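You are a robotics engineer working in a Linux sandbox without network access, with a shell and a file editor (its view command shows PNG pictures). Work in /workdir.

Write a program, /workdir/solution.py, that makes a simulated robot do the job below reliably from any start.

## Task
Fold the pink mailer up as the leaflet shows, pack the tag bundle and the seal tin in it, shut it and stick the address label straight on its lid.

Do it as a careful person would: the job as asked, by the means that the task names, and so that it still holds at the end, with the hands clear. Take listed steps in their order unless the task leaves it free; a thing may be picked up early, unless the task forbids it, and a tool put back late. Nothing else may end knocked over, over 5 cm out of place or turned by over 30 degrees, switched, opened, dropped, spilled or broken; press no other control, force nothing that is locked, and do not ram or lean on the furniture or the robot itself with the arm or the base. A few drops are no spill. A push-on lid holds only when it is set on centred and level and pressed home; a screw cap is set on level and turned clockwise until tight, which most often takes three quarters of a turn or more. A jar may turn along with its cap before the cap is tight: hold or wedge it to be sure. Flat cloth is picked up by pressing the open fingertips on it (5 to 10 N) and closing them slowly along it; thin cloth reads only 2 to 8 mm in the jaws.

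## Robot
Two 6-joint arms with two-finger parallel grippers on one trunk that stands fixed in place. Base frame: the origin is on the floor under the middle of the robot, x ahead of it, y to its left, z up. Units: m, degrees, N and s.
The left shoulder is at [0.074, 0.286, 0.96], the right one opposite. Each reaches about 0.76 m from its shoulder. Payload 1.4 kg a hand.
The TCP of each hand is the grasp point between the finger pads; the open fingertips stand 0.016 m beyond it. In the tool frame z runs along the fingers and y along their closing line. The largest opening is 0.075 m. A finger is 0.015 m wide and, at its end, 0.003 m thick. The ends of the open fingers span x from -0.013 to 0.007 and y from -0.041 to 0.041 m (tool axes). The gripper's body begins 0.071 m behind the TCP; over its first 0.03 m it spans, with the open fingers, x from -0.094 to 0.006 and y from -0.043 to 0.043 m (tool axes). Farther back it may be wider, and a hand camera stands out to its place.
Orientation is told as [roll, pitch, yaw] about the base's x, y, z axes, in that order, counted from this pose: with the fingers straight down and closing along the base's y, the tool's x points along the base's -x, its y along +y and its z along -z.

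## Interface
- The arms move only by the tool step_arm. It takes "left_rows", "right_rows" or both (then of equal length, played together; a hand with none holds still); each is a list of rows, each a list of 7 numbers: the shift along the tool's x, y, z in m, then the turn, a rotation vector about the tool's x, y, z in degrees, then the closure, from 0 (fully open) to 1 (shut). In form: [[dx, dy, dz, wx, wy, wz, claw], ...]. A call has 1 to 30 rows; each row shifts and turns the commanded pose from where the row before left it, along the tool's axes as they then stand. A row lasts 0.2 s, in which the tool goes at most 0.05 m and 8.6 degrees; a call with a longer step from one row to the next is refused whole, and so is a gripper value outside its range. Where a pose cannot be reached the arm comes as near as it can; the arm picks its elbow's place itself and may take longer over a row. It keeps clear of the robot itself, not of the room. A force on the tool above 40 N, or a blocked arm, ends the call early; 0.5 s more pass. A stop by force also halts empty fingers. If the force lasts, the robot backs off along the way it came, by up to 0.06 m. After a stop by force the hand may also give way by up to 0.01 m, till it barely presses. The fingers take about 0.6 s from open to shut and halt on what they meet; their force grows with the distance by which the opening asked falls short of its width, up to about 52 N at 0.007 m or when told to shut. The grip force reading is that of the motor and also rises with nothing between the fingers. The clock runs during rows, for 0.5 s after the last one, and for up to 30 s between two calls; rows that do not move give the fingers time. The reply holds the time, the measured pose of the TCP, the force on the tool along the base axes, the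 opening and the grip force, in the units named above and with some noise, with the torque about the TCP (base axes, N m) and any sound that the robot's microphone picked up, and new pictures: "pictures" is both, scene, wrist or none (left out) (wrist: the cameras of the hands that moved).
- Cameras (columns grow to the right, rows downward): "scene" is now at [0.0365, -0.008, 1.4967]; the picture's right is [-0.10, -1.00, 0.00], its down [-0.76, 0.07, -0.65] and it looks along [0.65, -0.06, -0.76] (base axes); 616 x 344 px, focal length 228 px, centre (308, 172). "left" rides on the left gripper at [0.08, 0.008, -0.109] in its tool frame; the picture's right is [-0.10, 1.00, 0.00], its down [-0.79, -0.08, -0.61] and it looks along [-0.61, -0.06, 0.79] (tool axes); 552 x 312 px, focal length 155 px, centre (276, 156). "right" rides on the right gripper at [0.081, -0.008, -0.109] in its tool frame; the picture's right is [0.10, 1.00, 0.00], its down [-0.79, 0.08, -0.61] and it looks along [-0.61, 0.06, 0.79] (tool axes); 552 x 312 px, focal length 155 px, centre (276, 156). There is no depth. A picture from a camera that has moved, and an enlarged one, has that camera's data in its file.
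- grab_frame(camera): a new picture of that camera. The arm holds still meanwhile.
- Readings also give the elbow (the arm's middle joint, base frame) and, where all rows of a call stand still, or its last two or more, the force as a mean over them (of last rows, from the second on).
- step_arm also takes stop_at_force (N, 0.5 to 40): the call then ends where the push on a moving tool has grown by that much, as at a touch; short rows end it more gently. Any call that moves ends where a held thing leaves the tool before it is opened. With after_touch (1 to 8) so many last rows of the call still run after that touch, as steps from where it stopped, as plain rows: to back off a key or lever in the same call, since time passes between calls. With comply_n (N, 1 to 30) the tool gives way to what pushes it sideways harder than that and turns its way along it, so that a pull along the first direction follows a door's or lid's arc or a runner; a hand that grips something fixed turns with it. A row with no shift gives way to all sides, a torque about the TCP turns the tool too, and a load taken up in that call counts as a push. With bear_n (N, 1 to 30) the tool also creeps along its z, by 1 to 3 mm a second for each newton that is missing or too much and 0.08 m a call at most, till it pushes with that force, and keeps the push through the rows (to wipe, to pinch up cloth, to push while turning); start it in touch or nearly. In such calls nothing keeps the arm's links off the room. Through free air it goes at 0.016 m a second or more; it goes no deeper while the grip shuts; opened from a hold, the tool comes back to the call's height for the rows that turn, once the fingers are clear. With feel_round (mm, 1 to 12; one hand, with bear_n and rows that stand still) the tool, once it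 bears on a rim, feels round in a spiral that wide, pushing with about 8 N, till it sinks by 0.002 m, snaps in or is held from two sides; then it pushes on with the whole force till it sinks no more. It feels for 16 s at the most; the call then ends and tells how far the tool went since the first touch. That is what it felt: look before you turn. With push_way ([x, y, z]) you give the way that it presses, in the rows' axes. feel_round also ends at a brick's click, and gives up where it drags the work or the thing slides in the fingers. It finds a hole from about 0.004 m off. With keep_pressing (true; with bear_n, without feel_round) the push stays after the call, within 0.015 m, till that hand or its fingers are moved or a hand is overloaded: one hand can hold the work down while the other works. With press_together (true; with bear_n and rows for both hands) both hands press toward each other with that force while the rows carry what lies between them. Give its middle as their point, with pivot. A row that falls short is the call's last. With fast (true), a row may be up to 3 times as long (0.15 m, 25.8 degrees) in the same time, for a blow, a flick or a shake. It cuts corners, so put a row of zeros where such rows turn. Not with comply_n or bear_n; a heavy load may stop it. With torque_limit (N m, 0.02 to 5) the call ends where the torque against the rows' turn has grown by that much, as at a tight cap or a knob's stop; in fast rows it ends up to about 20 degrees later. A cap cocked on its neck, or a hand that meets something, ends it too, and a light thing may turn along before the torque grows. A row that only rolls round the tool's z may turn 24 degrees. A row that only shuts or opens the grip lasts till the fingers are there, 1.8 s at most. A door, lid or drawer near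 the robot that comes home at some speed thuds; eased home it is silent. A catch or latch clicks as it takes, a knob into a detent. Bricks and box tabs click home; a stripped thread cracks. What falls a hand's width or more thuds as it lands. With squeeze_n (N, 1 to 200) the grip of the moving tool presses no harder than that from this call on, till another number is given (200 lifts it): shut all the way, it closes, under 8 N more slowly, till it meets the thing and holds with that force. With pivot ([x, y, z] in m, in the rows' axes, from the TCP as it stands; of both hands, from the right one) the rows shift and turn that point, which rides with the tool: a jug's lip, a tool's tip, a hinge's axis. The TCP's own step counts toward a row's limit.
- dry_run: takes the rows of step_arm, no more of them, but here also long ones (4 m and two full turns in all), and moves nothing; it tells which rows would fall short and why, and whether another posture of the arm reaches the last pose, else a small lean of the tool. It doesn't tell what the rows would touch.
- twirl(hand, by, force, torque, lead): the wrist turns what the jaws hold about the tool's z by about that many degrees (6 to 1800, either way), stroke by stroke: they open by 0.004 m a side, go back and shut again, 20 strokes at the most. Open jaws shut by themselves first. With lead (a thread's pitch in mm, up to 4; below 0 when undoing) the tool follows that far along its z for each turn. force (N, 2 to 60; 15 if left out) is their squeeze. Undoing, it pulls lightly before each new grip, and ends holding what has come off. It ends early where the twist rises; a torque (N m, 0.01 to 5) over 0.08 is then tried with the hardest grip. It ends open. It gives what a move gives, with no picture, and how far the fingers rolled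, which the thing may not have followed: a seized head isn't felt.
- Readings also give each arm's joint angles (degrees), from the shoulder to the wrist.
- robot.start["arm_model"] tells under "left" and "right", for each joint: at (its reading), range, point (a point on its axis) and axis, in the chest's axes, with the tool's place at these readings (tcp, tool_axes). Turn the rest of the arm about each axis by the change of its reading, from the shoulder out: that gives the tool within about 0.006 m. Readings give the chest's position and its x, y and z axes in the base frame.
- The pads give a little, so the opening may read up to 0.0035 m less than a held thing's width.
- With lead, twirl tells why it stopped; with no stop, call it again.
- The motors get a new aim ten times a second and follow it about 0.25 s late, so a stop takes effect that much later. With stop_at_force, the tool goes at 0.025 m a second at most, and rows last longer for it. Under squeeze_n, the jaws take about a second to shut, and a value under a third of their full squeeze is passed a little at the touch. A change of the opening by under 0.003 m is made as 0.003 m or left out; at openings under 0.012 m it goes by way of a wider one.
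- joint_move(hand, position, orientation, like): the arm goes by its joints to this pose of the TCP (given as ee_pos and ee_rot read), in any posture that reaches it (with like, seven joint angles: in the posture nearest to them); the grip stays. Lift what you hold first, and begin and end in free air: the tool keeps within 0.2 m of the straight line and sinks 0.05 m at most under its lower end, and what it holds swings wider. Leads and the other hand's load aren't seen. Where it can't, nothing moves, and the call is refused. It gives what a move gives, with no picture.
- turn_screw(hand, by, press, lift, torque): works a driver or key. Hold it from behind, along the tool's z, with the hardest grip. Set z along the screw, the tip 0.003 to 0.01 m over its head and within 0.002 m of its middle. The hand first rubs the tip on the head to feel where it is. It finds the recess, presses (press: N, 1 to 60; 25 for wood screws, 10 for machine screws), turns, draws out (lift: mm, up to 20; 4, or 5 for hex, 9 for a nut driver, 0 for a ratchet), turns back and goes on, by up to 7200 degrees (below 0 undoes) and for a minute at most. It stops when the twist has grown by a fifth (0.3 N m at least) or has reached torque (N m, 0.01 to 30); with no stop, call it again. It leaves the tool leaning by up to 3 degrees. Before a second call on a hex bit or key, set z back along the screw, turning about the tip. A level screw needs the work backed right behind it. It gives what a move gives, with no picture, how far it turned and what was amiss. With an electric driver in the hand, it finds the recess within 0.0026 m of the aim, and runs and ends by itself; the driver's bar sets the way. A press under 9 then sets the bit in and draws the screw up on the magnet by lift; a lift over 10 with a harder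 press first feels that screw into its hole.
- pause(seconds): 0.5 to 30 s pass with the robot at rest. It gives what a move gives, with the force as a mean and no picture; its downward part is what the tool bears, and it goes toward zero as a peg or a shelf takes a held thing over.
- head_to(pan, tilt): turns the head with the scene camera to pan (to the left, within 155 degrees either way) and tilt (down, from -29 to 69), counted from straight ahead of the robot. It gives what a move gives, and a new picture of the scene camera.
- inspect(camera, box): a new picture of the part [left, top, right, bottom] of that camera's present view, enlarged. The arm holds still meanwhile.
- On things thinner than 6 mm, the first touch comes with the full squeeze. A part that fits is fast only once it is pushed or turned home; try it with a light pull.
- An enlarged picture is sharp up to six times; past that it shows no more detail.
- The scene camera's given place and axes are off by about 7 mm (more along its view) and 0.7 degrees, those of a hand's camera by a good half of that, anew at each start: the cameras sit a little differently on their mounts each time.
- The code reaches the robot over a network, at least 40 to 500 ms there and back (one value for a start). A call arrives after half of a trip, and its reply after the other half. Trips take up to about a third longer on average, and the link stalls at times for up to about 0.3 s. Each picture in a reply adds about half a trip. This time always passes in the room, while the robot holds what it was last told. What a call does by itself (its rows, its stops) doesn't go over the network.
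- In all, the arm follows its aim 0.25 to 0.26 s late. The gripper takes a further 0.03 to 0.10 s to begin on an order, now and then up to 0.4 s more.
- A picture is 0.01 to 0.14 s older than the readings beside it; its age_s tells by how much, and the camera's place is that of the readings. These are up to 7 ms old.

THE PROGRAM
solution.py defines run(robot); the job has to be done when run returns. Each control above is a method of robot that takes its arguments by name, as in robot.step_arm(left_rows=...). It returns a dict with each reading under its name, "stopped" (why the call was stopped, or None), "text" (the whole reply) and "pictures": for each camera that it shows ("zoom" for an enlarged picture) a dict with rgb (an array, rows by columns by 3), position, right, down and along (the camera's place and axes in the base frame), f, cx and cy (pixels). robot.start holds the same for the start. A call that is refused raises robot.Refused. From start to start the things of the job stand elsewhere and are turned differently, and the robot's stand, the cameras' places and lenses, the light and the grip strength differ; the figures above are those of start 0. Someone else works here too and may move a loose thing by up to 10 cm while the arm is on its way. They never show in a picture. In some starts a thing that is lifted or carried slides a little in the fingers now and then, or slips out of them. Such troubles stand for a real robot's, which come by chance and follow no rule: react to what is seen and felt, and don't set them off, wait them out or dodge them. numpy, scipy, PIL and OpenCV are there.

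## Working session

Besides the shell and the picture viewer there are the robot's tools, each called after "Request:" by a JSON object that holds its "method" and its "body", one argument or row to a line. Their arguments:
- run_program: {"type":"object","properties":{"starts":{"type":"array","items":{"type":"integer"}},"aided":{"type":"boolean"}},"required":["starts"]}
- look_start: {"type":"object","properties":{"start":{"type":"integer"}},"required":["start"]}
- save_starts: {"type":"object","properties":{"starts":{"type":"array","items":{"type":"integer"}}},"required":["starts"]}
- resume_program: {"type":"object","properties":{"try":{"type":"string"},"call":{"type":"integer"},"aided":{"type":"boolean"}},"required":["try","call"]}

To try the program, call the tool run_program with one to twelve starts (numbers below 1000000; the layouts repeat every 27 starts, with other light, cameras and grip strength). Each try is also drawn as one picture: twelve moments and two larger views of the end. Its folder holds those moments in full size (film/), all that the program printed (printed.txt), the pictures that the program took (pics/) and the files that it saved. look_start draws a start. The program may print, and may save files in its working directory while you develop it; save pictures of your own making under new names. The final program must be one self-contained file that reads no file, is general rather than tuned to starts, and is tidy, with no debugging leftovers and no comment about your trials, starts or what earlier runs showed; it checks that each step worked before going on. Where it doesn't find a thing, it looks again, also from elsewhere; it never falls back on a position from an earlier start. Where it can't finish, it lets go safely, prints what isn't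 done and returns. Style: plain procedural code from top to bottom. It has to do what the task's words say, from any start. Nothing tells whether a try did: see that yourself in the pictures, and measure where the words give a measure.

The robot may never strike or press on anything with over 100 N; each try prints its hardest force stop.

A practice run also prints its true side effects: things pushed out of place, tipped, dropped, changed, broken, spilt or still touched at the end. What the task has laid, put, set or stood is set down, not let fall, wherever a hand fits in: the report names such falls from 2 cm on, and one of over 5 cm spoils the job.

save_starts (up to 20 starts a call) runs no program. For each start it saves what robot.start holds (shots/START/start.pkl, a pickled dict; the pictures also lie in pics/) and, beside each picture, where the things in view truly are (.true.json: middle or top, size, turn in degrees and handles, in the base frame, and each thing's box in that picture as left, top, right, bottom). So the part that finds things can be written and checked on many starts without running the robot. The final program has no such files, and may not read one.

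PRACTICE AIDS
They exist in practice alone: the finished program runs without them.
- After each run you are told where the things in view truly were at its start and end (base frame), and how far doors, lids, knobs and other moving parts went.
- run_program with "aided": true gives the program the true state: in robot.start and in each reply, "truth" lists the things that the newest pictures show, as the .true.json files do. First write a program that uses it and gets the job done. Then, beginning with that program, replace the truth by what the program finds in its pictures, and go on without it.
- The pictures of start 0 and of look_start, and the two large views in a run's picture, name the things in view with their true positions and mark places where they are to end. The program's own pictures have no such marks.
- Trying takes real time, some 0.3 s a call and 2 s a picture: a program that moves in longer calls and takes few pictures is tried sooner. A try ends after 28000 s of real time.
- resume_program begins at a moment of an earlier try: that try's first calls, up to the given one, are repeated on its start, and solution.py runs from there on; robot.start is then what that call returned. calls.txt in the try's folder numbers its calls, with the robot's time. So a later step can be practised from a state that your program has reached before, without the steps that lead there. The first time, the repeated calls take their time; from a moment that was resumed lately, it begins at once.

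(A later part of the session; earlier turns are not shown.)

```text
While trying to tuck the lid in: the arms were stopped: stopped in row 2 (left hand): the arm was blocked (arm near the other arm); the commanded pose is now the measured one.
While trying to tuck the lid in: the arms were stopped: stopped in row 2 (left hand): the arm was blocked (arm near the other arm); the commanded pose is now the measured one.
While trying to tuck the lid in: the arms were stopped: stopped in row 3 (left hand): the arm was blocked (arm near the other arm); the commanded pose is now the measured one.

start 123: the program ran to its end; ended at 1722 s after 673 calls; force stops 0; side effects: none; picture: runs/104_start123/film.png
truly, at the start (base frame, m): pink mailer middle [0.342, 0.173, 0.751], turned -91.0 degrees; tag bundle middle [0.515, -0.269, 0.768], turned 47.0 degrees; pink mailer inside top [0.346, 0.173, 0.752], turned -91.0 degrees; seal tin middle [0.571, -0.322, 0.767], turned 47.0 degrees; address label middle [0.448, -0.208, 0.834], turned 47.0 degrees; pink mailer right front ear middle [0.256, 0.067, 0.751], turned to -0.0 degrees (shut 90.0, open 0.0); pink mailer right outer wall middle [0.34, 0.058, 0.751], turned to 0.0 degrees (shut 90.0, open 0.0); pink mailer right wall top middle [0.339, 0.027, 0.751], turned to 0.0 degrees (shut 90.0, open 0.0); pink mailer right inner wall middle [0.338, -0.004, 0.751], turned to 0.0 degrees (shut 90.0, open 0.0); pink mailer front wall middle [0.257, 0.175, 0.751], turned to -0.0 degrees (shut 90.0, open 0.0); pink mailer right back ear middle [0.423, 0.063, 0.751], turned to 0.0 degrees (shut 90.0, open 0.0); pink mailer back wall middle [0.427, 0.171, 0.751], turned to -0.0 degrees (shut 90.0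, open 0.0); pink mailer left front ear middle [0.261, 0.283, 0.751], turned to -0.0 degrees (shut 90.0, open 0.0); pink mailer left outer wall middle [0.344, 0.288, 0.751], turned to -0.0 degrees (shut 90.0, open 0.0); pink mailer right lid wing middle [0.511, 0.07, 0.751], turned to 0.0 degrees (shut 90.0, open 0.0); label feeder middle [0.419, -0.18, 0.796], turned 47.0 degrees
truly, at the end (base frame, m): pink mailer middle [0.46, 0.083, 0.751], turned -177.0 degrees; tag bundle middle [0.488, 0.086, 0.761], turned -83.0 degrees; pink mailer inside top [0.46, 0.079, 0.752], turned -177.0 degrees; seal tin middle [0.423, 0.078, 0.76], turned 59.0 degrees; address label middle [0.442, 0.079, 0.808], turned 3.0 degrees; label feeder middle [0.419, -0.18, 0.796], turned 47.0 degrees; swap goods board middle [0.482, -0.239, 0.754], turned 47.0 degrees; pink mailer right front ear middle [0.375, 0.11, 0.779], turned to 89.5 degrees (shut 90.0, open 0.0); pink mailer front wall middle [0.457, 0.14, 0.78], turned to 89.2 degrees (shut 90.0, open 0.0)
truly, parts that move: pink mailer right front ear turns from 90 (shut) to 0 (open) degrees: -0 at the start, -0 to 147.5 on the way, 89.5 at the end; pink mailer right outer wall turns from 90 (shut) to 0 (open) degrees: 0 at the start, -0.1 to 90.5 on the way, 89.5 at the end; pink mailer right wall top turns from 90 (shut) to 0 (open) degrees: 0 at the start, -0.3 to 100.7 on the way, 90.1 at the end; pink mailer right inner wall turns from 90 (shut) to 0 (open) degrees: 0 at the start, 0 to 96 on the way, 89.2 at the end; pink mailer front wall turns from 90 (shut) to 0 (open) degrees: -0 at the start, -7.8 to 91.5 on the way, 89.2 at the end; pink mailer right back ear turns from 90 (shut) to 0 (open) degrees: 0 at the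 start, -23.5 to 149.3 on the way, 89.5 at the end; pink mailer back wall turns from 90 (shut) to 0 (open) degrees: -0 at the start, -0.8 to 150.4 on the way, 91.2 at the end; pink mailer left front ear turns from 90 (shut) to 0 (open) degrees: -0 at the start, -0 to 145.7 on the way, 89.5 at the end

start 124: the program ran to its end; ended at 1505 s after 667 calls; force stops 0; side effects: none; picture: runs/104_start124/film.png
truly, at the start (base frame, m): pink mailer middle [0.445, 0.118, 0.751], turned -119.0 degrees; tag bundle middle [0.495, -0.273, 0.768], turned 144.0 degrees; pink mailer inside top [0.448, 0.116, 0.752], turned -119.0 degrees; seal tin middle [0.54, -0.211, 0.767], turned 144.0 degrees; address label middle [0.442, -0.347, 0.834], turned 144.0 degrees; pink mailer right front ear middle [0.319, 0.064, 0.751], turned to -0.0 degrees (shut 90.0, open 0.0); pink mailer right wall top middle [0.373, -0.01, 0.751], turned to 0.0 degrees (shut 90.0, open 0.0); pink mailer right inner wall middle [0.358, -0.037, 0.751], turned to 0.0 degrees (shut 90.0, open 0.0); pink mailer right outer wall middle [0.389, 0.017, 0.751], turned to -0.0 degrees (shut 90.0, open 0.0); label feeder middle [0.419, -0.38, 0.796], turned 144.0 degrees; pink mailer front wall middle [0.371, 0.159, 0.751], turned to 0.0 degrees (shut 90.0, open 0.0); pink mailer right back ear middle [0.465, -0.017, 0.751], turned to 0.0 degrees (shut 90.0, open 0.0); pink mailer back wall middle [0.519, 0.076, 0.751], turned to -0.0 degrees (shut 90.0, open 0.0); pink mailer left front ear middle [0.425, 0.253, 0.751], turned to -0.0 degrees (shut 90.0, open 0.0); swap goods board middle [0.469, -0.31, 0.754], turned 144.0 degrees; pink mailer right lid wing middle [0.545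, -0.052, 0.751], turned to 0.0 degrees (shut 90.0, open 0.0)
truly, at the end (base frame, m): pink mailer middle [0.377, 0.128, 0.751], turned 179.0 degrees; pink mailer inside top [0.377, 0.124, 0.752], turned 179.0 degrees; seal tin middle [0.339, 0.127, 0.76], turned 144.0 degrees; address label middle [0.357, 0.127, 0.808], turned 179.0 degrees; label feeder middle [0.419, -0.38, 0.796], turned 144.0 degrees; swap goods board middle [0.469, -0.31, 0.754], turned 144.0 degrees; pink mailer front wall middle [0.378, 0.184, 0.78], turned to 89.7 degrees (shut 90.0, open 0.0); pink mailer right front ear middle [0.294, 0.161, 0.779], turned to 89.5 degrees (shut 90.0, open 0.0); pink mailer tuck flap middle [0.378, 0.182, 0.779], turned to 88.1 degrees (shut 90.0, open 0.0); pink mailer right wall top middle [0.293, 0.129, 0.809], turned to 88.3 degrees (shut 90.0, open 0.0); pink mailer right lid wing middle [0.3, 0.129, 0.785], turned to 93.3 degrees (shut 90.0, open 0.0); pink mailer right outer wall middle [0.291, 0.129, 0.78], turned to 89.5 degrees (shut 90.0, open 0.0); pink mailer right inner wall middle [0.296, 0.129, 0.781], turned to 91.0 degrees (shut 90.0, open 0.0); pink mailer lid middle [0.377, 0.127, 0.807], turned to 91.4 degrees (shut 90.0, open 0.0); desk top right drawer middle [0.512, -0.512, 0.636], slid to 0.0 (shut 0.0, open 0.33)
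truly, parts that move: pink mailer right front ear turns from 90 (shut) to 0 (open) degrees: -0 at the start, -0 to 148 on the way, 89.5 at the end; pink mailer right wall top turns from 90 (shut) to 0 (open) degrees: 0 at the start, -0.2 to 102.1 on the way, 88.3 at the end; pink mailer right inner wall turns from 90 (shut) to 0 (open) degrees: 0 at the start, 0 to 95 on the way, 91 at the end; pink mailer right outer wall turns from 90 (shut) to 0 (open) degrees: -0 at the start, -0.1 to 90.5 on the way, 89.5 at the end; pink mailer front wall turns from 90 (shut) to 0 (open) degrees: 0 at the start, -6.9 to 91.5 on the way, 89.7 at the end; pink mailer right back ear turns from 90 (shut) to 0 (open) degrees: 0 at the start, -16.8 to 147.8 on the way, 89.5 at the end; pink mailer back wall turns from 90 (shut) to 0 (open) degrees: -0 at the start, -1.1 to 148.1 on the way, 90.7 at the end; pink mailer left front ear turns from 90 (shut) to 0 (open) degrees: -0 at the start, -0 to 154.4 on the way, 89.5 at the end
While trying to stick the label on: the arms were stopped: stopped in row 3 (left hand): the arm was blocked (hand on something outside); the commanded pose is now the measured one.
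While trying to draw back: the arms were stopped: out of reach.
While trying to draw back: the arms were stopped: out of reach.
While trying to draw back: the arms were stopped: out of reach.
While trying to draw back: the arms were stopped: out of reach.

start 125: the program ran to its end; ended at 1489 s after 648 calls; force stops 0; side effects: none; picture: runs/104_start125/film.png
truly, at the start (base frame, m): pink mailer middle [0.377, 0.166, 0.751], turned -164.0 degrees; tag bundle middle [0.535, -0.347, 0.768], turned -12.0 degrees; pink mailer inside top [0.378, 0.162, 0.752], turned -164.0 degrees; seal tin middle [0.519, -0.422, 0.767], turned -12.0 degrees; address label middle [0.554, -0.258, 0.834], turned -12.0 degrees; pink mailer right back ear middle [0.295, 0.057, 0.751], turned to 0.0 degrees (shut 90.0, open 0.0); pink mailer right lid wing middle [0.327, -0.025, 0.751], turned to 0.0 degrees (shut 90.0, open 0.0); pink mailer right outer wall middle [0.266, 0.135, 0.751], turned to -0.0 degrees (shut 90.0, open 0.0); pink mailer right wall top middle [0.236, 0.127, 0.751], turned to -0.0 degrees (shut 90.0, open 0.0); pink mailer right inner wall middle [0.206, 0.118, 0.751], turned to -0.0 degrees (shut 90.0, open 0.0); pink mailer back wall middle [0.4, 0.084, 0.751], turned to -0.0 degrees (shut 90.0, open 0.0); pink mailer lid middle [0.422, 0.003, 0.751], turned to 0.0 degrees (shut 90.0, open 0.0); pink mailer right front ear middle [0.25, 0.217, 0.751], turned to -0.0 degrees (shut 90.0, open 0.0); pink mailer tuck flap middle [0.444, -0.074, 0.751], turned to -0.0 degrees (shut 90.0, open 0.0); pink mailer front wall middle [0.354, 0.247, 0.751], turned to 0.0 degrees (shut 90.0, open 0.0); pink mailer left back ear middle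 [0.503, 0.115, 0.751], turned to 0.0 degrees (shut 90.0, open 0.0)
truly, at the end (base frame, m): pink mailer middle [0.406, 0.115, 0.751], turned 173.0 degrees; tag bundle middle [0.44, 0.109, 0.761], turned -92.0 degrees; pink mailer inside top [0.406, 0.111, 0.752], turned 173.0 degrees; seal tin middle [0.383, 0.119, 0.76], turned -18.0 degrees; address label middle [0.388, 0.121, 0.808], turned -6.0 degrees; pink mailer right front ear middle [0.327, 0.156, 0.779], turned to 89.5 degrees (shut 90.0, open 0.0); pink mailer front wall middle [0.413, 0.171, 0.78], turned to 89.7 degrees (shut 90.0, open 0.0); pink mailer tuck flap middle [0.413, 0.169, 0.779], turned to 88.2 degrees (shut 90.0, open 0.0); pink mailer right wall top middle [0.323, 0.125, 0.809], turned to 88.3 degrees (shut 90.0, open 0.0); pink mailer right lid wing middle [0.33, 0.125, 0.785], turned to 93.5 degrees (shut 90.0, open 0.0); pink mailer right outer wall middle [0.321, 0.125, 0.78], turned to 89.6 degrees (shut 90.0, open 0.0); pink mailer right inner wall middle [0.325, 0.125, 0.781], turned to 91.6 degrees (shut 90.0, open 0.0); mailer leaflet middle [0.673, 0.525, 0.883], turned -102.0 degrees; swap goods board middle [0.544, -0.303, 0.754], turned -12.0 degrees; pink mailer lid middle [0.406, 0.114, 0.807], turned to 91.4 degrees (shut 90.0, open 0.0); desk top right drawer middle [0.462, -0.512, 0.636], slid to 0.0 (shut 0.0, open 0.33)
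truly, parts that move: pink mailer right back ear turns from 90 (shut) to 0 (open) degrees: 0 at the start, -12.8 to 148.8 on the way, 89.5 at the end; pink mailer right lid wing turns from 90 (shut) to 0 (open) degrees: 0 at the start, 0 to 159.5 on the way, 93.5 at the end; pink mailer right outer wall turns from 90 (shut) to 0 (open) degrees: -0 at the start, -0.2 to 90.5 on the way, 89.6 at the end; pink mailer right wall top turns from 90 (shut) to 0 (open) degrees: -0 at the start, -0.3 to 102.2 on the way, 88.3 at the end; pink mailer right inner wall turns from 90 (shut) to 0 (open) degrees: -0 at the start, -0 to 96.5 on the way, 91.6 at the end; pink mailer back wall turns from 90 (shut) to 0 (open) degrees: -0 at the start, -0.9 to 146.7 on the way, 90.8 at the end; pink mailer lid turns from 90 (shut) to 0 (open) degrees: 0 at the start, -27.5 to 91.5 on the way, 91.4 at the end; pink mailer right front ear turns from 90 (shut) to 0 (open) degrees: -0 at the start, -0 to 148.5 on the way, 89.5 at the end

start 126: the program ran to its end; ended at 567 s after 271 calls; force stops 0; side effects: none; picture: runs/104_start126/film.png
truly, at the start (base frame, m): pink mailer middle [0.355, 0.01, 0.751], turned -105.0 degrees; tag bundle middle [0.552, -0.371, 0.768], turned -24.0 degrees; pink mailer inside top [0.359, 0.009, 0.752], turned -105.0 degrees; seal tin middle [0.521, -0.442, 0.767], turned -24.0 degrees; address label middle [0.589, -0.289, 0.834], turned -24.0 degrees; pink mailer front wall middle [0.273, 0.031, 0.751], turned to -0.0 degrees (shut 90.0, open 0.0); pink mailer right front ear middle [0.247, -0.074, 0.751], turned to -0.0 degrees (shut 90.0, open 0.0); pink mailer right outer wall middle [0.326, -0.101, 0.751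], turned to -0.0 degrees (shut 90.0, open 0.0); pink mailer right inner wall middle [0.31, -0.162, 0.751], turned to 0.0 degrees (shut 90.0, open 0.0); pink mailer left front ear middle [0.302, 0.135, 0.751], turned to -0.0 degrees (shut 90.0, open 0.0); pink mailer right wall top middle [0.318, -0.132, 0.751], turned to 0.0 degrees (shut 90.0, open 0.0); pink mailer left outer wall middle [0.384, 0.121, 0.751], turned to -0.0 degrees (shut 90.0, open 0.0); pink mailer back wall middle [0.437, -0.012, 0.751], turned to -0.0 degrees (shut 90.0, open 0.0); pink mailer right back ear middle [0.409, -0.116, 0.751], turned to 0.0 degrees (shut 90.0, open 0.0); pink mailer left wall top middle [0.392, 0.151, 0.751], turned to 0.0 degrees (shut 90.0, open 0.0); pink mailer left back ear middle [0.463, 0.093, 0.751], turned to 0.0 degrees (shut 90.0, open 0.0)
truly, at the end (base frame, m): pink mailer middle [0.379, 0.144, 0.767], turned -86.0 degrees; tag bundle middle [0.552, -0.371, 0.768], turned -24.0 degrees; pink mailer inside top [0.383, 0.144, 0.767], turned -86.0 degrees; seal tin middle [0.521, -0.442, 0.767], turned -24.0 degrees; address label middle [0.589, -0.289, 0.834], turned -24.0 degrees; pink mailer left inner wall middle [0.367, 0.32, 0.768], turned to -0.0 degrees (shut 90.0, open 0.0); pink mailer left front ear middle [0.307, 0.247, 0.808], turned to -0.0 degrees (shut 90.0, open 0.0); pink mailer left wall top middle [0.369, 0.29, 0.767], turned to -0.0 degrees (shut 90.0, open 0.0); pink mailer left outer wall middle [0.371, 0.258, 0.767], turned to 0.6 degrees (shut 90.0, open 0.0); pink mailer left back ear middle [0.452, 0.257, 0.756], turned to 0.0 degrees (shut 90.0, open 0.0); pink mailer front wall middle [0.314, 0.139, 0.809], turned to 49.1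 degrees (shut 90.0, open 0.0); swap goods board middle [0.57, -0.33, 0.754], turned -24.0 degrees; pink mailer left lid wing middle [0.537, 0.254, 0.774], turned to 9.6 degrees (shut 90.0, open 0.0)
truly, parts that move: pink mailer front wall turns from 90 (shut) to 0 (open) degrees: -0 at the start, -5.8 to 87.1 on the way, 49.1 at the end; pink mailer right front ear turns from 90 (shut) to 0 (open) degrees: -0 at the start, -0 to 2.5 on the way, 1.1 at the end; pink mailer right outer wall turns from 90 (shut) to 0 (open) degrees: -0 at the start, -0 to 2 on the way, 0.2 at the end; pink mailer right inner wall turns from 90 (shut) to 0 (open) degrees: 0 at the start, 0 to 0.2 on the way, 0.2 at the end; pink mailer left front ear turns from 90 (shut) to 0 (open) degrees: -0 at the start, -0 to -0 on the way, -0 at the end; pink mailer right wall top turns from 90 (shut) to 0 (open) degrees: 0 at the start, 0 to 0.3 on the way, 0.3 at the end; pink mailer left outer wall turns from 90 (shut) to 0 (open) degrees: -0 at the start, -0 to 0.8 on the way, 0.6 at the end; pink mailer back wall turns from 90 (shut) to 0 (open) degrees: -0 at the start, -2.5 to 107.2 on the way, 26.9 at the end
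While trying to raise the back wall: the arms were stopped: out of reach.
While trying to draw back: the arms were stopped: out of reach.
While trying to draw back: the arms were stopped: out of reach.
While trying to draw back: the arms were stopped: out of reach.
While trying to draw back: the arms were stopped: out of reach.
While trying to raise the front wall: the mailer did not stay tipped.
While trying to stand the back wall up: found no room to fold the back.
While trying to stand the back wall up: found no room to fold the back.
While trying to stand the back wall up: found no room to fold the back.
While trying to stand the back wall up: found no room to fold the back.

start 127: the program ran to its end; ended at 1805 s after 726 calls; force stops 0; side effects: none; picture: runs/104_start127/film.png
truly, at the start (base frame, m): pink mailer middle [0.473, 0.228, 0.751], turned -83.0 degrees; tag bundle middle [0.532, -0.232, 0.768], turned 8.0 degrees; pink mailer inside top [0.477, 0.229, 0.752], turned -83.0 degrees; seal tin middle [0.543, -0.309, 0.767], turned 8.0 degrees; address label middle [0.52, -0.143, 0.834], turned 8.0 degrees; pink mailer right front ear middle [0.404, 0.11, 0.751], turned to -0.0 degrees (shut 90.0, open 0.0); pink mailer front wall middle [0.389, 0.217, 0.751], turned to -0.0 degrees (shut 90.0, open 0.0); pink mailer right outer wall middle [0.487, 0.114, 0.751], turned to -0.0 degrees (shut 90.0, open 0.0); pink mailer right wall top middle [0.491, 0.083, 0.751], turned to 0.0 degrees (shut 90.0, open 0.0); pink mailer left front ear middle [0.376, 0.325, 0.751], turned to -0.0 degrees (shut 90.0, open 0.0); pink mailer right inner wall middle [0.495, 0.052, 0.751], turned to 0.0 degrees (shut 90.0, open 0.0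); label feeder middle [0.514, -0.103, 0.796], turned 8.0 degrees; pink mailer left outer wall middle [0.458, 0.342, 0.751], turned to -0.0 degrees (shut 90.0, open 0.0); pink mailer right back ear middle [0.569, 0.132, 0.751], turned to 0.0 degrees (shut 90.0, open 0.0); pink mailer back wall middle [0.557, 0.239, 0.751], turned to -0.0 degrees (shut 90.0, open 0.0); pink mailer left wall top middle [0.454, 0.373, 0.751], turned to 0.0 degrees (shut 90.0, open 0.0)
truly, at the end (base frame, m): pink mailer middle [0.418, 0.126, 0.751], turned 174.0 degrees; address label middle [0.398, 0.123, 0.808], turned -8.0 degrees; pink mailer right wall top middle [0.335, 0.135, 0.809], turned to 89.0 degrees (shut 90.0, open 0.0); pink mailer front wall middle [0.425, 0.182, 0.78], turned to 89.7 degrees (shut 90.0, open 0.0); pink mailer tuck flap middle [0.424, 0.18, 0.779], turned to 88.1 degrees (shut 90.0, open 0.0); pink mailer right lid wing middle [0.342, 0.135, 0.785], turned to 90.7 degrees (shut 90.0, open 0.0); pink mailer right outer wall middle [0.333, 0.135, 0.78], turned to 89.5 degrees (shut 90.0, open 0.0); pink mailer right inner wall middle [0.338, 0.135, 0.781], turned to 90.2 degrees (shut 90.0, open 0.0); pink mailer lid middle [0.418, 0.125, 0.807], turned to 91.4 degrees (shut 90.0, open 0.0); pink mailer right back ear middle [0.332, 0.104, 0.778], turned to 89.5 degrees (shut 90.0, open 0.0)
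truly, parts that move: pink mailer right front ear turns from 90 (shut) to 0 (open) degrees: -0 at the start, -0 to 145 on the way, 89.5 at the end; pink mailer front wall turns from 90 (shut) to 0 (open) degrees: -0 at the start, -7.8 to 91.8 on the way, 89.7 at the end; pink mailer right outer wall turns from 90 (shut) to 0 (open) degrees: -0 at the start, -0 to 90.5 on the way, 89.5 at the end; pink mailer right wall top turns from 90 (shut) to 0 (open) degrees: 0 at the start, 0 to 101.9 on the way, 89 at the end; pink mailer left front ear turns from 90 (shut) to 0 (open) degrees: -0 at the start, -0 to 163.9 on the way, 89.5 at the end; pink mailer right inner wall turns from 90 (shut) to 0 (open) degrees: 0 at the start, -0.1 to 95.3 on the way, 90.2 at the end; pink mailer left outer wall turns from 90 (shut) to 0 (open) degrees: -0 at the start, -0.1 to 90.6 on the way, 89.6 at the end; pink mailer right back ear turns from 90 (shut) to 0 (open) degrees: 0 at the start, -17.7 to 139 on the way, 89.5 at the end

start 128: the program ran to its end; ended at 1538 s after 653 calls; force stops 0; side effects: none; picture: runs/104_start128/film.png
truly, at the start (base frame, m): pink mailer middle [0.333, 0.152, 0.751], turned -107.0 degrees; tag bundle middle [0.469, -0.272, 0.768], turned 53.0 degrees; pink mailer inside top [0.337, 0.15, 0.752], turned -107.0 degrees; seal tin middle [0.53, -0.318, 0.767], turned 53.0 degrees; address label middle [0.397, -0.218, 0.834], turned 53.0 degrees; pink mailer right outer wall middle [0.3, 0.042, 0.751], turned to -0.0 degrees (shut 90.0, open 0.0); pink mailer right wall top middle [0.291, 0.012, 0.751], turned to 0.0 degrees (shut 90.0, open 0.0); pink mailer right back ear middle [0.382, 0.024, 0.751],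 turned to 0.0 degrees (shut 90.0, open 0.0); pink mailer back wall middle [0.415, 0.127, 0.751], turned to -0.0 degrees (shut 90.0, open 0.0); pink mailer right front ear middle [0.222, 0.072, 0.751], turned to -0.0 degrees (shut 90.0, open 0.0); pink mailer front wall middle [0.252, 0.176, 0.751], turned to 0.0 degrees (shut 90.0, open 0.0); pink mailer right inner wall middle [0.282, -0.018, 0.751], turned to 0.0 degrees (shut 90.0, open 0.0); pink mailer left outer wall middle [0.366, 0.262, 0.751], turned to -0.0 degrees (shut 90.0, open 0.0); pink mailer right lid wing middle [0.468, 0.007, 0.751], turned to 0.0 degrees (shut 90.0, open 0.0); pink mailer lid middle [0.495, 0.103, 0.751], turned to -0.0 degrees (shut 90.0, open 0.0); pink mailer left back ear middle [0.444, 0.231, 0.751], turned to 0.0 degrees (shut 90.0, open 0.0)
truly, at the end (base frame, m): pink mailer middle [0.447, 0.112, 0.751], turned 176.0 degrees; tag bundle middle [0.483, 0.109, 0.761], turned -87.0 degrees; pink mailer inside top [0.447, 0.108, 0.752], turned 176.0 degrees; seal tin middle [0.418, 0.111, 0.76], turned 31.0 degrees; address label middle [0.428, 0.112, 0.808], turned -3.0 degrees; label feeder middle [0.364, -0.193, 0.796], turned 53.0 degrees; swap goods board middle [0.433, -0.245, 0.754], turned 53.0 degrees; pink mailer right front ear middle [0.366, 0.149, 0.779], turned to 89.5 degrees (shut 90.0, open 0.0); pink mailer right wall top middle [0.364, 0.118, 0.809], turned to 88.4 degrees (shut 90.0, open 0.0); pink mailer front wall middle [0.451, 0.168, 0.78], turned to 89.7 degrees (shut 90.0, open 0.0); pink mailer tuck flap middle [0.451, 0.166, 0.779], turned to 88.1 degrees (shut 90.0, open 0.0); desk top right drawer middle [0.462, -0.462, 0.636], slid to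 0.0 (shut 0.0, open 0.33); mailer leaflet middle [0.676, 0.522, 0.883], turned -79.0 degrees; pink mailer right lid wing middle [0.371, 0.118, 0.785], turned to 92.2 degrees (shut 90.0, open 0.0); pink mailer right outer wall middle [0.361, 0.118, 0.78], turned to 89.6 degrees (shut 90.0, open 0.0); pink mailer right inner wall middle [0.366, 0.118, 0.781], turned to 91.5 degrees (shut 90.0, open 0.0)
truly, parts that move: pink mailer right outer wall turns from 90 (shut) to 0 (open) degrees: -0 at the start, -0 to 90.5 on the way, 89.6 at the end; pink mailer right wall top turns from 90 (shut) to 0 (open) degrees: 0 at the start, -0.2 to 100.8 on the way, 88.4 at the end; pink mailer right back ear turns from 90 (shut) to 0 (open) degrees: 0 at the start, -14.8 to 141.4 on the way, 89.5 at the end; pink mailer back wall turns from 90 (shut) to 0 (open) degrees: -0 at the start, -0.8 to 147.6 on the way, 90.8 at the end; pink mailer right front ear turns from 90 (shut) to 0 (open) degrees: -0 at the start, -0 to 138.8 on the way, 89.5 at the end; pink mailer front wall turns from 90 (shut) to 0 (open) degrees: 0 at the start, -7.2 to 91.5 on the way, 89.7 at the end; pink mailer right inner wall turns from 90 (shut) to 0 (open) degrees: 0 at the start, 0 to 97.7 on the way, 91.5 at the end; pink mailer left outer wall turns from 90 (shut) to 0 (open) degrees: -0 at the start, -0.1 to 90.5 on the way, 89.6 at the end

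start 129: the program ran to its end; ended at 1146 s after 523 calls; force stops 4, the hardest at 40 N; side effects: none; picture: runs/104_start129/film.png
truly, at the start (base frame, m): pink mailer middle [0.441, 0.218, 0.751], turned -87.0 degrees; tag bundle middle [0.645, -0.074, 0.768], turned 109.0 degrees; pink mailer inside top [0.445, 0.218, 0.752], turned -87.0 degrees; seal tin middle [0.718, -0.05, 0.767], turned 109.0 degrees; address label middle [0.559, -0.104, 0.834], turned 109.0 degrees; pink mailer front wall middle [0.357, 0.214, 0.751], turned to -0.0 degrees (shut 90.0, open 0.0); pink mailer right front ear middle [0.363, 0.106, 0.751], turned to -0.0 degrees (shut 90.0, open 0.0); pink mailer left front ear middle [0.353, 0.322, 0.751], turned to -0.0 degrees (shut 90.0, open 0.0); pink mailer right outer wall middle [0.447, 0.103, 0.751], turned to 0.0 degrees (shut 90.0, open 0.0); pink mailer right wall top middle [0.448, 0.072, 0.751], turned to 0.0 degrees (shut 90.0, open 0.0); pink mailer right inner wall middle [0.45, 0.041, 0.751], turned to 0.0 degrees (shut 90.0, open 0.0); pink mailer left outer wall middle [0.436, 0.333, 0.751], turned to 0.0 degrees (shut 90.0, open 0.0); pink mailer back wall middle [0.526, 0.222, 0.751], turned to -0.0 degrees (shut 90.0, open 0.0); pink mailer left wall top middle [0.435, 0.364, 0.751], turned to 0.0 degrees (shut 90.0, open 0.0); pink mailer right back ear middle [0.53, 0.114, 0.751], turned to 0.0 degrees (shut 90.0, open 0.0); pink mailer left inner wall middle [0.433, 0.395, 0.751], turned to 0.0 degrees (shut 90.0, open 0.0)
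truly, at the end (base frame, m): pink mailer middle [0.409, 0.135, 0.751], turned -87.0 degrees; tag bundle middle [0.646, -0.077, 0.768], turned 108.0 degrees; pink mailer inside top [0.413, 0.135, 0.752], turned -87.0 degrees; seal tin middle [0.718, -0.05, 0.767], turned 109.0 degrees; address label middle [0.559, -0.103, 0.834], turned 109.0 degrees; pink mailer left lid wing middle [0.458, 0.236, 0.866], turned to 16.5 degrees (shut 90.0, open 0.0); pink mailer left wall top middle [0.404, 0.218, 0.809], turned to 91.7 degrees (shut 90.0, open 0.0); pink mailer left outer wall middle [0.404, 0.22, 0.78], turned to 89.6 degrees (shut 90.0, open 0.0); pink mailer left inner wall middle [0.404, 0.216, 0.78], turned to 88.7 degrees (shut 90.0, open 0.0); pink mailer lid middle [0.47, 0.138, 0.864], turned to -7.2 degrees (shut 90.0, open 0.0); pink mailer front wall middle [0.353, 0.131, 0.78], turned to 90.0 degrees (shut 90.0, open 0.0); pink mailer back wall middle [0.464, 0.138, 0.78], turned to 90.7 degrees (shut 90.0, open 0.0)
truly, parts that move: pink mailer front wall turns from 90 (shut) to 0 (open) degrees: -0 at the start, -6.3 to 91.8 on the way, 90 at the end; pink mailer right front ear turns from 90 (shut) to 0 (open) degrees: -0 at the start, -0 to 150.1 on the way, 89.5 at the end; pink mailer left front ear turns from 90 (shut) to 0 (open) degrees: -0 at the start, -0 to 158.2 on the way, 89.5 at the end; pink mailer right outer wall turns from 90 (shut) to 0 (open) degrees: 0 at the start, -0.1 to 90.5 on the way, 89.5 at the end; pink mailer right wall top turns from 90 (shut) to 0 (open) degrees: 0 at the start, -0.1 to 102 on the way, 89.4 at the end; pink mailer right inner wall turns from 90 (shut) to 0 (open) degrees: 0 at the start, 0 to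 108.2 on the way, 89.9 at the end; pink mailer left outer wall turns from 90 (shut) to 0 (open) degrees: 0 at the start, -0.1 to 90.5 on the way, 89.6 at the end; pink mailer back wall turns from 90 (shut) to 0 (open) degrees: -0 at the start, -1.3 to 148.6 on the way, 90.7 at the end
While trying to fold the left front ear: the arms were stopped: stopped in row 3 (right hand): the force on the tool passed its limit at 40 N (the readings are from after the stop); the commanded pose is now the measured one.
While trying to pack the tag bundle: the arms were stopped: stopped in row 4 (left hand): the force on the tool passed its limit at 40 N (the readings are from after the stop); the commanded pose is now the measured one.
While trying to pack the tag bundle: the arms were stopped: stopped in row 2 (left hand): the force on the tool passed its limit at 40 N (the readings are from after the stop); the commanded pose is now the measured one.
While trying to pack the tag bundle: the arms were stopped: stopped in row 5 (right hand): the force on the tool passed its limit at 40 N (the readings are from after the stop); the commanded pose is now the measured one.
While trying to pack the tag bundle: found no room to pack the tag bundle.

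start 130: the program ran to its end; ended at 576 s after 300 calls; force stops 0; side effects: none; picture: runs/104_start130/film.png
truly, at the start (base frame, m): pink mailer middle [0.442, 0.269, 0.751], turned -21.0 degrees; tag bundle middle [0.648, -0.17, 0.768], turned 20.0 degrees; pink mailer inside top [0.443, 0.273, 0.752], turned -21.0 degrees; seal tin middle [0.675, -0.242, 0.767], turned 20.0 degrees; address label middle [0.617, -0.085, 0.834], turned 20.0 degrees; pink mailer left front ear middle [0.311, 0.23, 0.751], turned to -0.0 degrees (shut 90.0, open 0.0); pink mailer front wall middle [0.412, 0.19, 0.751], turned to 0.0 degrees (shut 90.0, open 0.0); pink mailer left outer wall middle [0.335, 0.31, 0.751], turned to -0.0 degrees (shut 90.0, open 0.0); pink mailer left wall top middle [0.305, 0.321, 0.751], turned to -0.0 degrees (shut 90.0, open 0.0); pink mailer left inner wall middle [0.277, 0.332, 0.751], turned to -0.0 degrees (shut 90.0, open 0.0); pink mailer right front ear middle [0.513, 0.152, 0.751], turned to -0.0 degrees (shut 90.0, open 0.0); pink mailer left back ear middle [0.371, 0.386, 0.751], turned to 0.0 degrees (shut 90.0, open 0.0); pink mailer back wall middle [0.472, 0.348, 0.751], turned to -0.0 degrees (shut 90.0, open 0.0); pink mailer right outer wall middle [0.549, 0.228, 0.751], turned to -0.0 degrees (shut 90.0, open 0.0); pink mailer right wall top middle [0.578, 0.216, 0.751], turned to 0.0 degrees (shut 90.0, open 0.0); pink mailer right back ear middle [0.573, 0.308, 0.751], turned to 0.0 degrees (shut 90.0, open 0.0)
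truly, at the end (base frame, m): pink mailer middle [0.354, 0.195, 0.767], turned -65.0 degrees; tag bundle middle [0.648, -0.17, 0.768], turned 20.0 degrees; pink mailer inside top [0.358, 0.197, 0.767], turned -65.0 degrees; seal tin middle [0.675, -0.242, 0.767], turned 20.0 degrees; address label middle [0.617, -0.085, 0.834], turned 20.0 degrees; pink mailer left inner wall middle [0.279, 0.355, 0.768], turned to -0.0 degrees (shut 90.0, open 0.0); pink mailer left wall top middle [0.292, 0.327, 0.768], turned to -0.0 degrees (shut 90.0, open 0.0); pink mailer left outer wall middle [0.305, 0.299, 0.768], turned to 0.4 degrees (shut 90.0, open 0.0); pink mailer left front ear middle [0.236, 0.259, 0.792], turned to -0.0 degrees (shut 90.0, open 0.0); pink mailer left back ear middle [0.381, 0.327, 0.751], turned to 0.0 degrees (shut 90.0, open 0.0); pink mailer left lid wing middle [0.464, 0.356, 0.757], turned to 15.9 degrees (shut 90.0, open 0.0); pink mailer front wall middle [0.281, 0.16, 0.792], turned to 1.0 degrees (shut 90.0, open 0.0); pink mailer back wall middle [0.429, 0.23, 0.751], turned to 17.0 degrees (shut 90.0, open 0.0); pink mailer lid middle [0.505, 0.266, 0.751], turned to -0.0 degrees (shut 90.0, open 0.0)
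truly, parts that move: pink mailer left front ear turns from 90 (shut) to 0 (open) degrees: -0 at the start, -0 to -0 on the way, -0 at the end; pink mailer front wall turns from 90 (shut) to 0 (open) degrees: 0 at the start, -8.2 to 3.8 on the way, 1 at the end; pink mailer left outer wall turns from 90 (shut) to 0 (open) degrees: -0 at the start, -0.1 to 0.5 on the way, 0.4 at the end; pink mailer left wall top turns from 90 (shut) to 0 (open) degrees: -0 at the start, -0 to -0 on the way, -0 at the end; pink mailer left inner wall turns from 90 (shut) to 0 (open) degrees: -0 at the start, -0 to -0 on the way, -0 at the end; pink mailer right front ear turns from 90 (shut) to 0 (open) degrees: -0 at the start, -0 to 2.2 on the way, 1.3 at the end; pink mailer left back ear turns from 90 (shut) to 0 (open) degrees: 0 at the start, 0 to 0 on the way, 0 at the end; pink mailer back wall turns from 90 (shut) to 0 (open) degrees: -0 at the start, -1.5 to 108.5 on the way, 17 at the end
While trying to raise the back wall: the arms were stopped: out of reach.
While trying to draw back: the arms were stopped: out of reach.
While trying to draw back: the arms were stopped: out of reach.
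While trying to draw back: the arms were stopped: out of reach.
While trying to draw back: the arms were stopped: out of reach.
While trying to raise the front wall: the mailer did not stay tipped.
While trying to raise the front wall: found no room to tip the mailer.
While trying to raise the front wall: the mailer did not stay tipped.
While trying to raise the front wall: the mailer did not stay tipped.

start 131: the program ran to its end; ended at 434 s after 261 calls; force stops 0; side effects: none; picture: runs/104_start131/film.png
truly, at the start (base frame, m): pink mailer middle [0.474, 0.174, 0.751], turned -103.0 degrees; tag bundle middle [0.588, -0.21, 0.768], turned 122.0 degrees; pink mailer inside top [0.478, 0.173, 0.752], turned -103.0 degrees; seal tin middle [0.653, -0.169, 0.767], turned 122.0 degrees; address label middle [0.511, -0.257, 0.834], turned 122.0 degrees; pink mailer right front ear middle [0.368, 0.088, 0.751], turned to -0.0 degrees (shut 90.0, open 0.0); pink mailer front wall middle [0.391, 0.193, 0.751], turned to 0.0 degrees (shut 90.0, open 0.0); pink mailer right outer wall middle [0.448, 0.062, 0.751], turned to -0.0 degrees (shut 90.0, open 0.0); pink mailer right wall top middle [0.441, 0.031, 0.751], turned to 0.0 degrees (shut 90.0, open 0.0); pink mailer right inner wall middle [0.434, 0.001, 0.751], turned to 0.0 degrees (shut 90.0, open 0.0); pink mailer right back ear middle [0.53, 0.05, 0.751], turned to 0.0 degrees (shut 90.0, open 0.0); pink mailer left front ear middle [0.417, 0.298, 0.751], turned to -0.0 degrees (shut 90.0, open 0.0); label feeder middle [0.476, -0.278, 0.796], turned 122.0 degrees; pink mailer back wall middle [0.557, 0.154, 0.751], turned to -0.0 degrees (shut 90.0, open 0.0); pink mailer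 left outer wall middle [0.5, 0.286, 0.751], turned to -0.0 degrees (shut 90.0, open 0.0); pink mailer left wall top middle [0.507, 0.316, 0.751], turned to 0.0 degrees (shut 90.0, open 0.0)
truly, at the end (base frame, m): pink mailer middle [0.37, 0.14, 0.751], turned -78.0 degrees; tag bundle middle [0.588, -0.21, 0.768], turned 122.0 degrees; pink mailer inside top [0.374, 0.14, 0.752], turned -78.0 degrees; seal tin middle [0.653, -0.169, 0.767], turned 122.0 degrees; address label middle [0.511, -0.257, 0.834], turned 122.0 degrees; pink mailer front wall middle [0.287, 0.122, 0.752], turned to 1.3 degrees (shut 90.0, open 0.0); pink mailer right front ear middle [0.311, 0.017, 0.752], turned to 1.4 degrees (shut 90.0, open 0.0); pink mailer right outer wall middle [0.394, 0.027, 0.751], turned to 0.6 degrees (shut 90.0, open 0.0); pink mailer right wall top middle [0.401, -0.003, 0.752], turned to 0.2 degrees (shut 90.0, open 0.0); pink mailer back wall middle [0.449, 0.156, 0.767], turned to 32.6 degrees (shut 90.0, open 0.0); pink mailer right inner wall middle [0.407, -0.034, 0.752], turned to 0.1 degrees (shut 90.0, open 0.0); pink mailer right back ear middle [0.47, 0.051, 0.766], turned to 0.9 degrees (shut 90.0, open 0.0); pink mailer left front ear middle [0.266, 0.228, 0.752], turned to -0.0 degrees (shut 90.0, open 0.0); pink mailer left outer wall middle [0.346, 0.252, 0.751], turned to 0.0 degrees (shut 90.0, open 0.0); pink mailer left wall top middle [0.339, 0.283, 0.751], turned to -0.0 degrees (shut 90.0, open 0.0); pink mailer left back ear middle [0.425, 0.262, 0.766], turned to -0.0 degrees (shut 90.0, open 0.0)
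truly, parts that move: pink mailer right front ear turns from 90 (shut) to 0 (open) degrees: -0 at the start, -0 to 1.8 on the way, 1.4 at the end; pink mailer front wall turns from 90 (shut) to 0 (open) degrees: 0 at the start, -6.4 to 1.3 on the way, 1.3 at the end; pink mailer right outer wall turns from 90 (shut) to 0 (open) degrees: -0 at the start, -0.1 to 1.1 on the way, 0.6 at the end; pink mailer right wall top turns from 90 (shut) to 0 (open) degrees: 0 at the start, 0 to 0.2 on the way, 0.2 at the end; pink mailer right inner wall turns from 90 (shut) to 0 (open) degrees: 0 at the start, 0 to 0.1 on the way, 0.1 at the end; pink mailer right back ear turns from 90 (shut) to 0 (open) degrees: 0 at the start, 0 to 0.9 on the way, 0.9 at the end; pink mailer left front ear turns from 90 (shut) to 0 (open) degrees: -0 at the start, -0 to -0 on the way, -0 at the end; pink mailer back wall turns from 90 (shut) to 0 (open) degrees: -0 at the start, -0.9 to 71.4 on the way, 32.6 at the end
While trying to raise the back wall: the arms were stopped: out of reach.
While trying to draw back: the arms were stopped: out of reach.
While trying to draw back: the arms were stopped: out of reach.
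While trying to draw back: the arms were stopped: out of reach.
While trying to draw back: the arms were stopped: out of reach.
While trying to raise the back wall: the arms were stopped: out of reach.
While trying to draw back: the arms were stopped: out of reach.
While trying to draw back: the arms were stopped: out of reach.
While trying to draw back: the arms were stopped: out of reach.
While trying to draw back: the arms were stopped: out of reach.
While trying to raise the back wall: the arms were stopped: out of reach.
While trying to draw back: the arms were stopped: out of reach.
While trying to draw back: the arms were stopped: out of reach.
While trying to draw back: the arms were stopped: out of reach.
While trying to draw back: the arms were stopped: out of reach.
While trying to raise the back wall: the arms were stopped: out of reach.
While trying to draw back: the arms were stopped: out of reach.
While trying to draw back: the arms were stopped: out of reach.
While trying to draw back: the arms were stopped: out of reach.
While trying to draw back: the arms were stopped: out of reach.
```

```bash
cd /workdir; ls runs | tail -30; wc -l src/*; cat dev/s.sh; cat dev/f.sh
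```

```text
101_start0
102_start51
102_start53
102_start58
102_start67
102_start75
103_start108
103_start109
103_start110
103_start111
103_start112
103_start113
103_start114
103_start115
103_start116
103_start117
103_start118
103_start119
104_start120
104_start121
104_start122
104_start123
104_start124
104_start125
104_start126
104_start127
104_start128
104_start129
104_start130
104_start131
    37 src/a_base.py
   136 src/b_arm.py
    82 src/c_box.py
   118 src/d_see.py
    90 src/e_plan.py
    53 src/f_cal.py
   112 src/g_room.py
   215 src/h_acts.py
   345 src/i_fold.py
   189 src/j_pack.py
    67 src/k_shut.py
    84 src/l_label.py
     9 src/m_run.py
  1537 total
#!/bin/bash
# usage: s.sh RUNGLOB... : short summary of each run
for g in "$@"; do for d in /workdir/runs/$g*/; do echo "=== $(basename $d) $(grep -c '' $d/calls.txt) calls"; python3 - $d <<'P'
import sys,re
L=open(sys.argv[1]+'log.txt').read().split('\n'); out=[]; tag=None; n=0
for l in L:
    m=re.match(r'\[(\d+)\] (.*)',l)
    if not m: continue
    t=m[2].strip()
    if t.startswith('####'): out.append(' %s@%s:'%(t.split()[1],m[1]))
    elif t.startswith('=='): out.append('n' if 'slide' in t or 'toward' in t else '*')
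    elif re.match('SNAG|STOP|FINISHED|FAILED|HALT|askew|LABEL end|stopped: stopped.*(force|blocked)',t): out.append(' <%s %s>'%(m[1],t[:70]))
    elif t.startswith('poor'): out.append('p')
    elif t.startswith('!!'): out.append('!')
    elif ' cost ' in t and float(t.split()[-1])>12: out.append('{%s}'%t.replace('the ','').replace(' cost',''))
print(re.sub('!+','!',''.join(out))); print(L[-3] if 'FAILED' in '\n'.join(L[-14:]) else '')
P
done; done
#!/bin/bash
# usage: f.sh RUN START from to
cut -c1-${C:-130} /workdir/runs/$1_start$2/log.txt | grep -v '^  \+[~^F]\|sight\|held thing' | awk -F'[][]' -v a=$3 -v b=$4 '$2>=a && $2<=b' | grep -v 'push the mailer\|== slide\|nudge' | sed 's/^\[\([0-9]*\)\] */\1 /'
```

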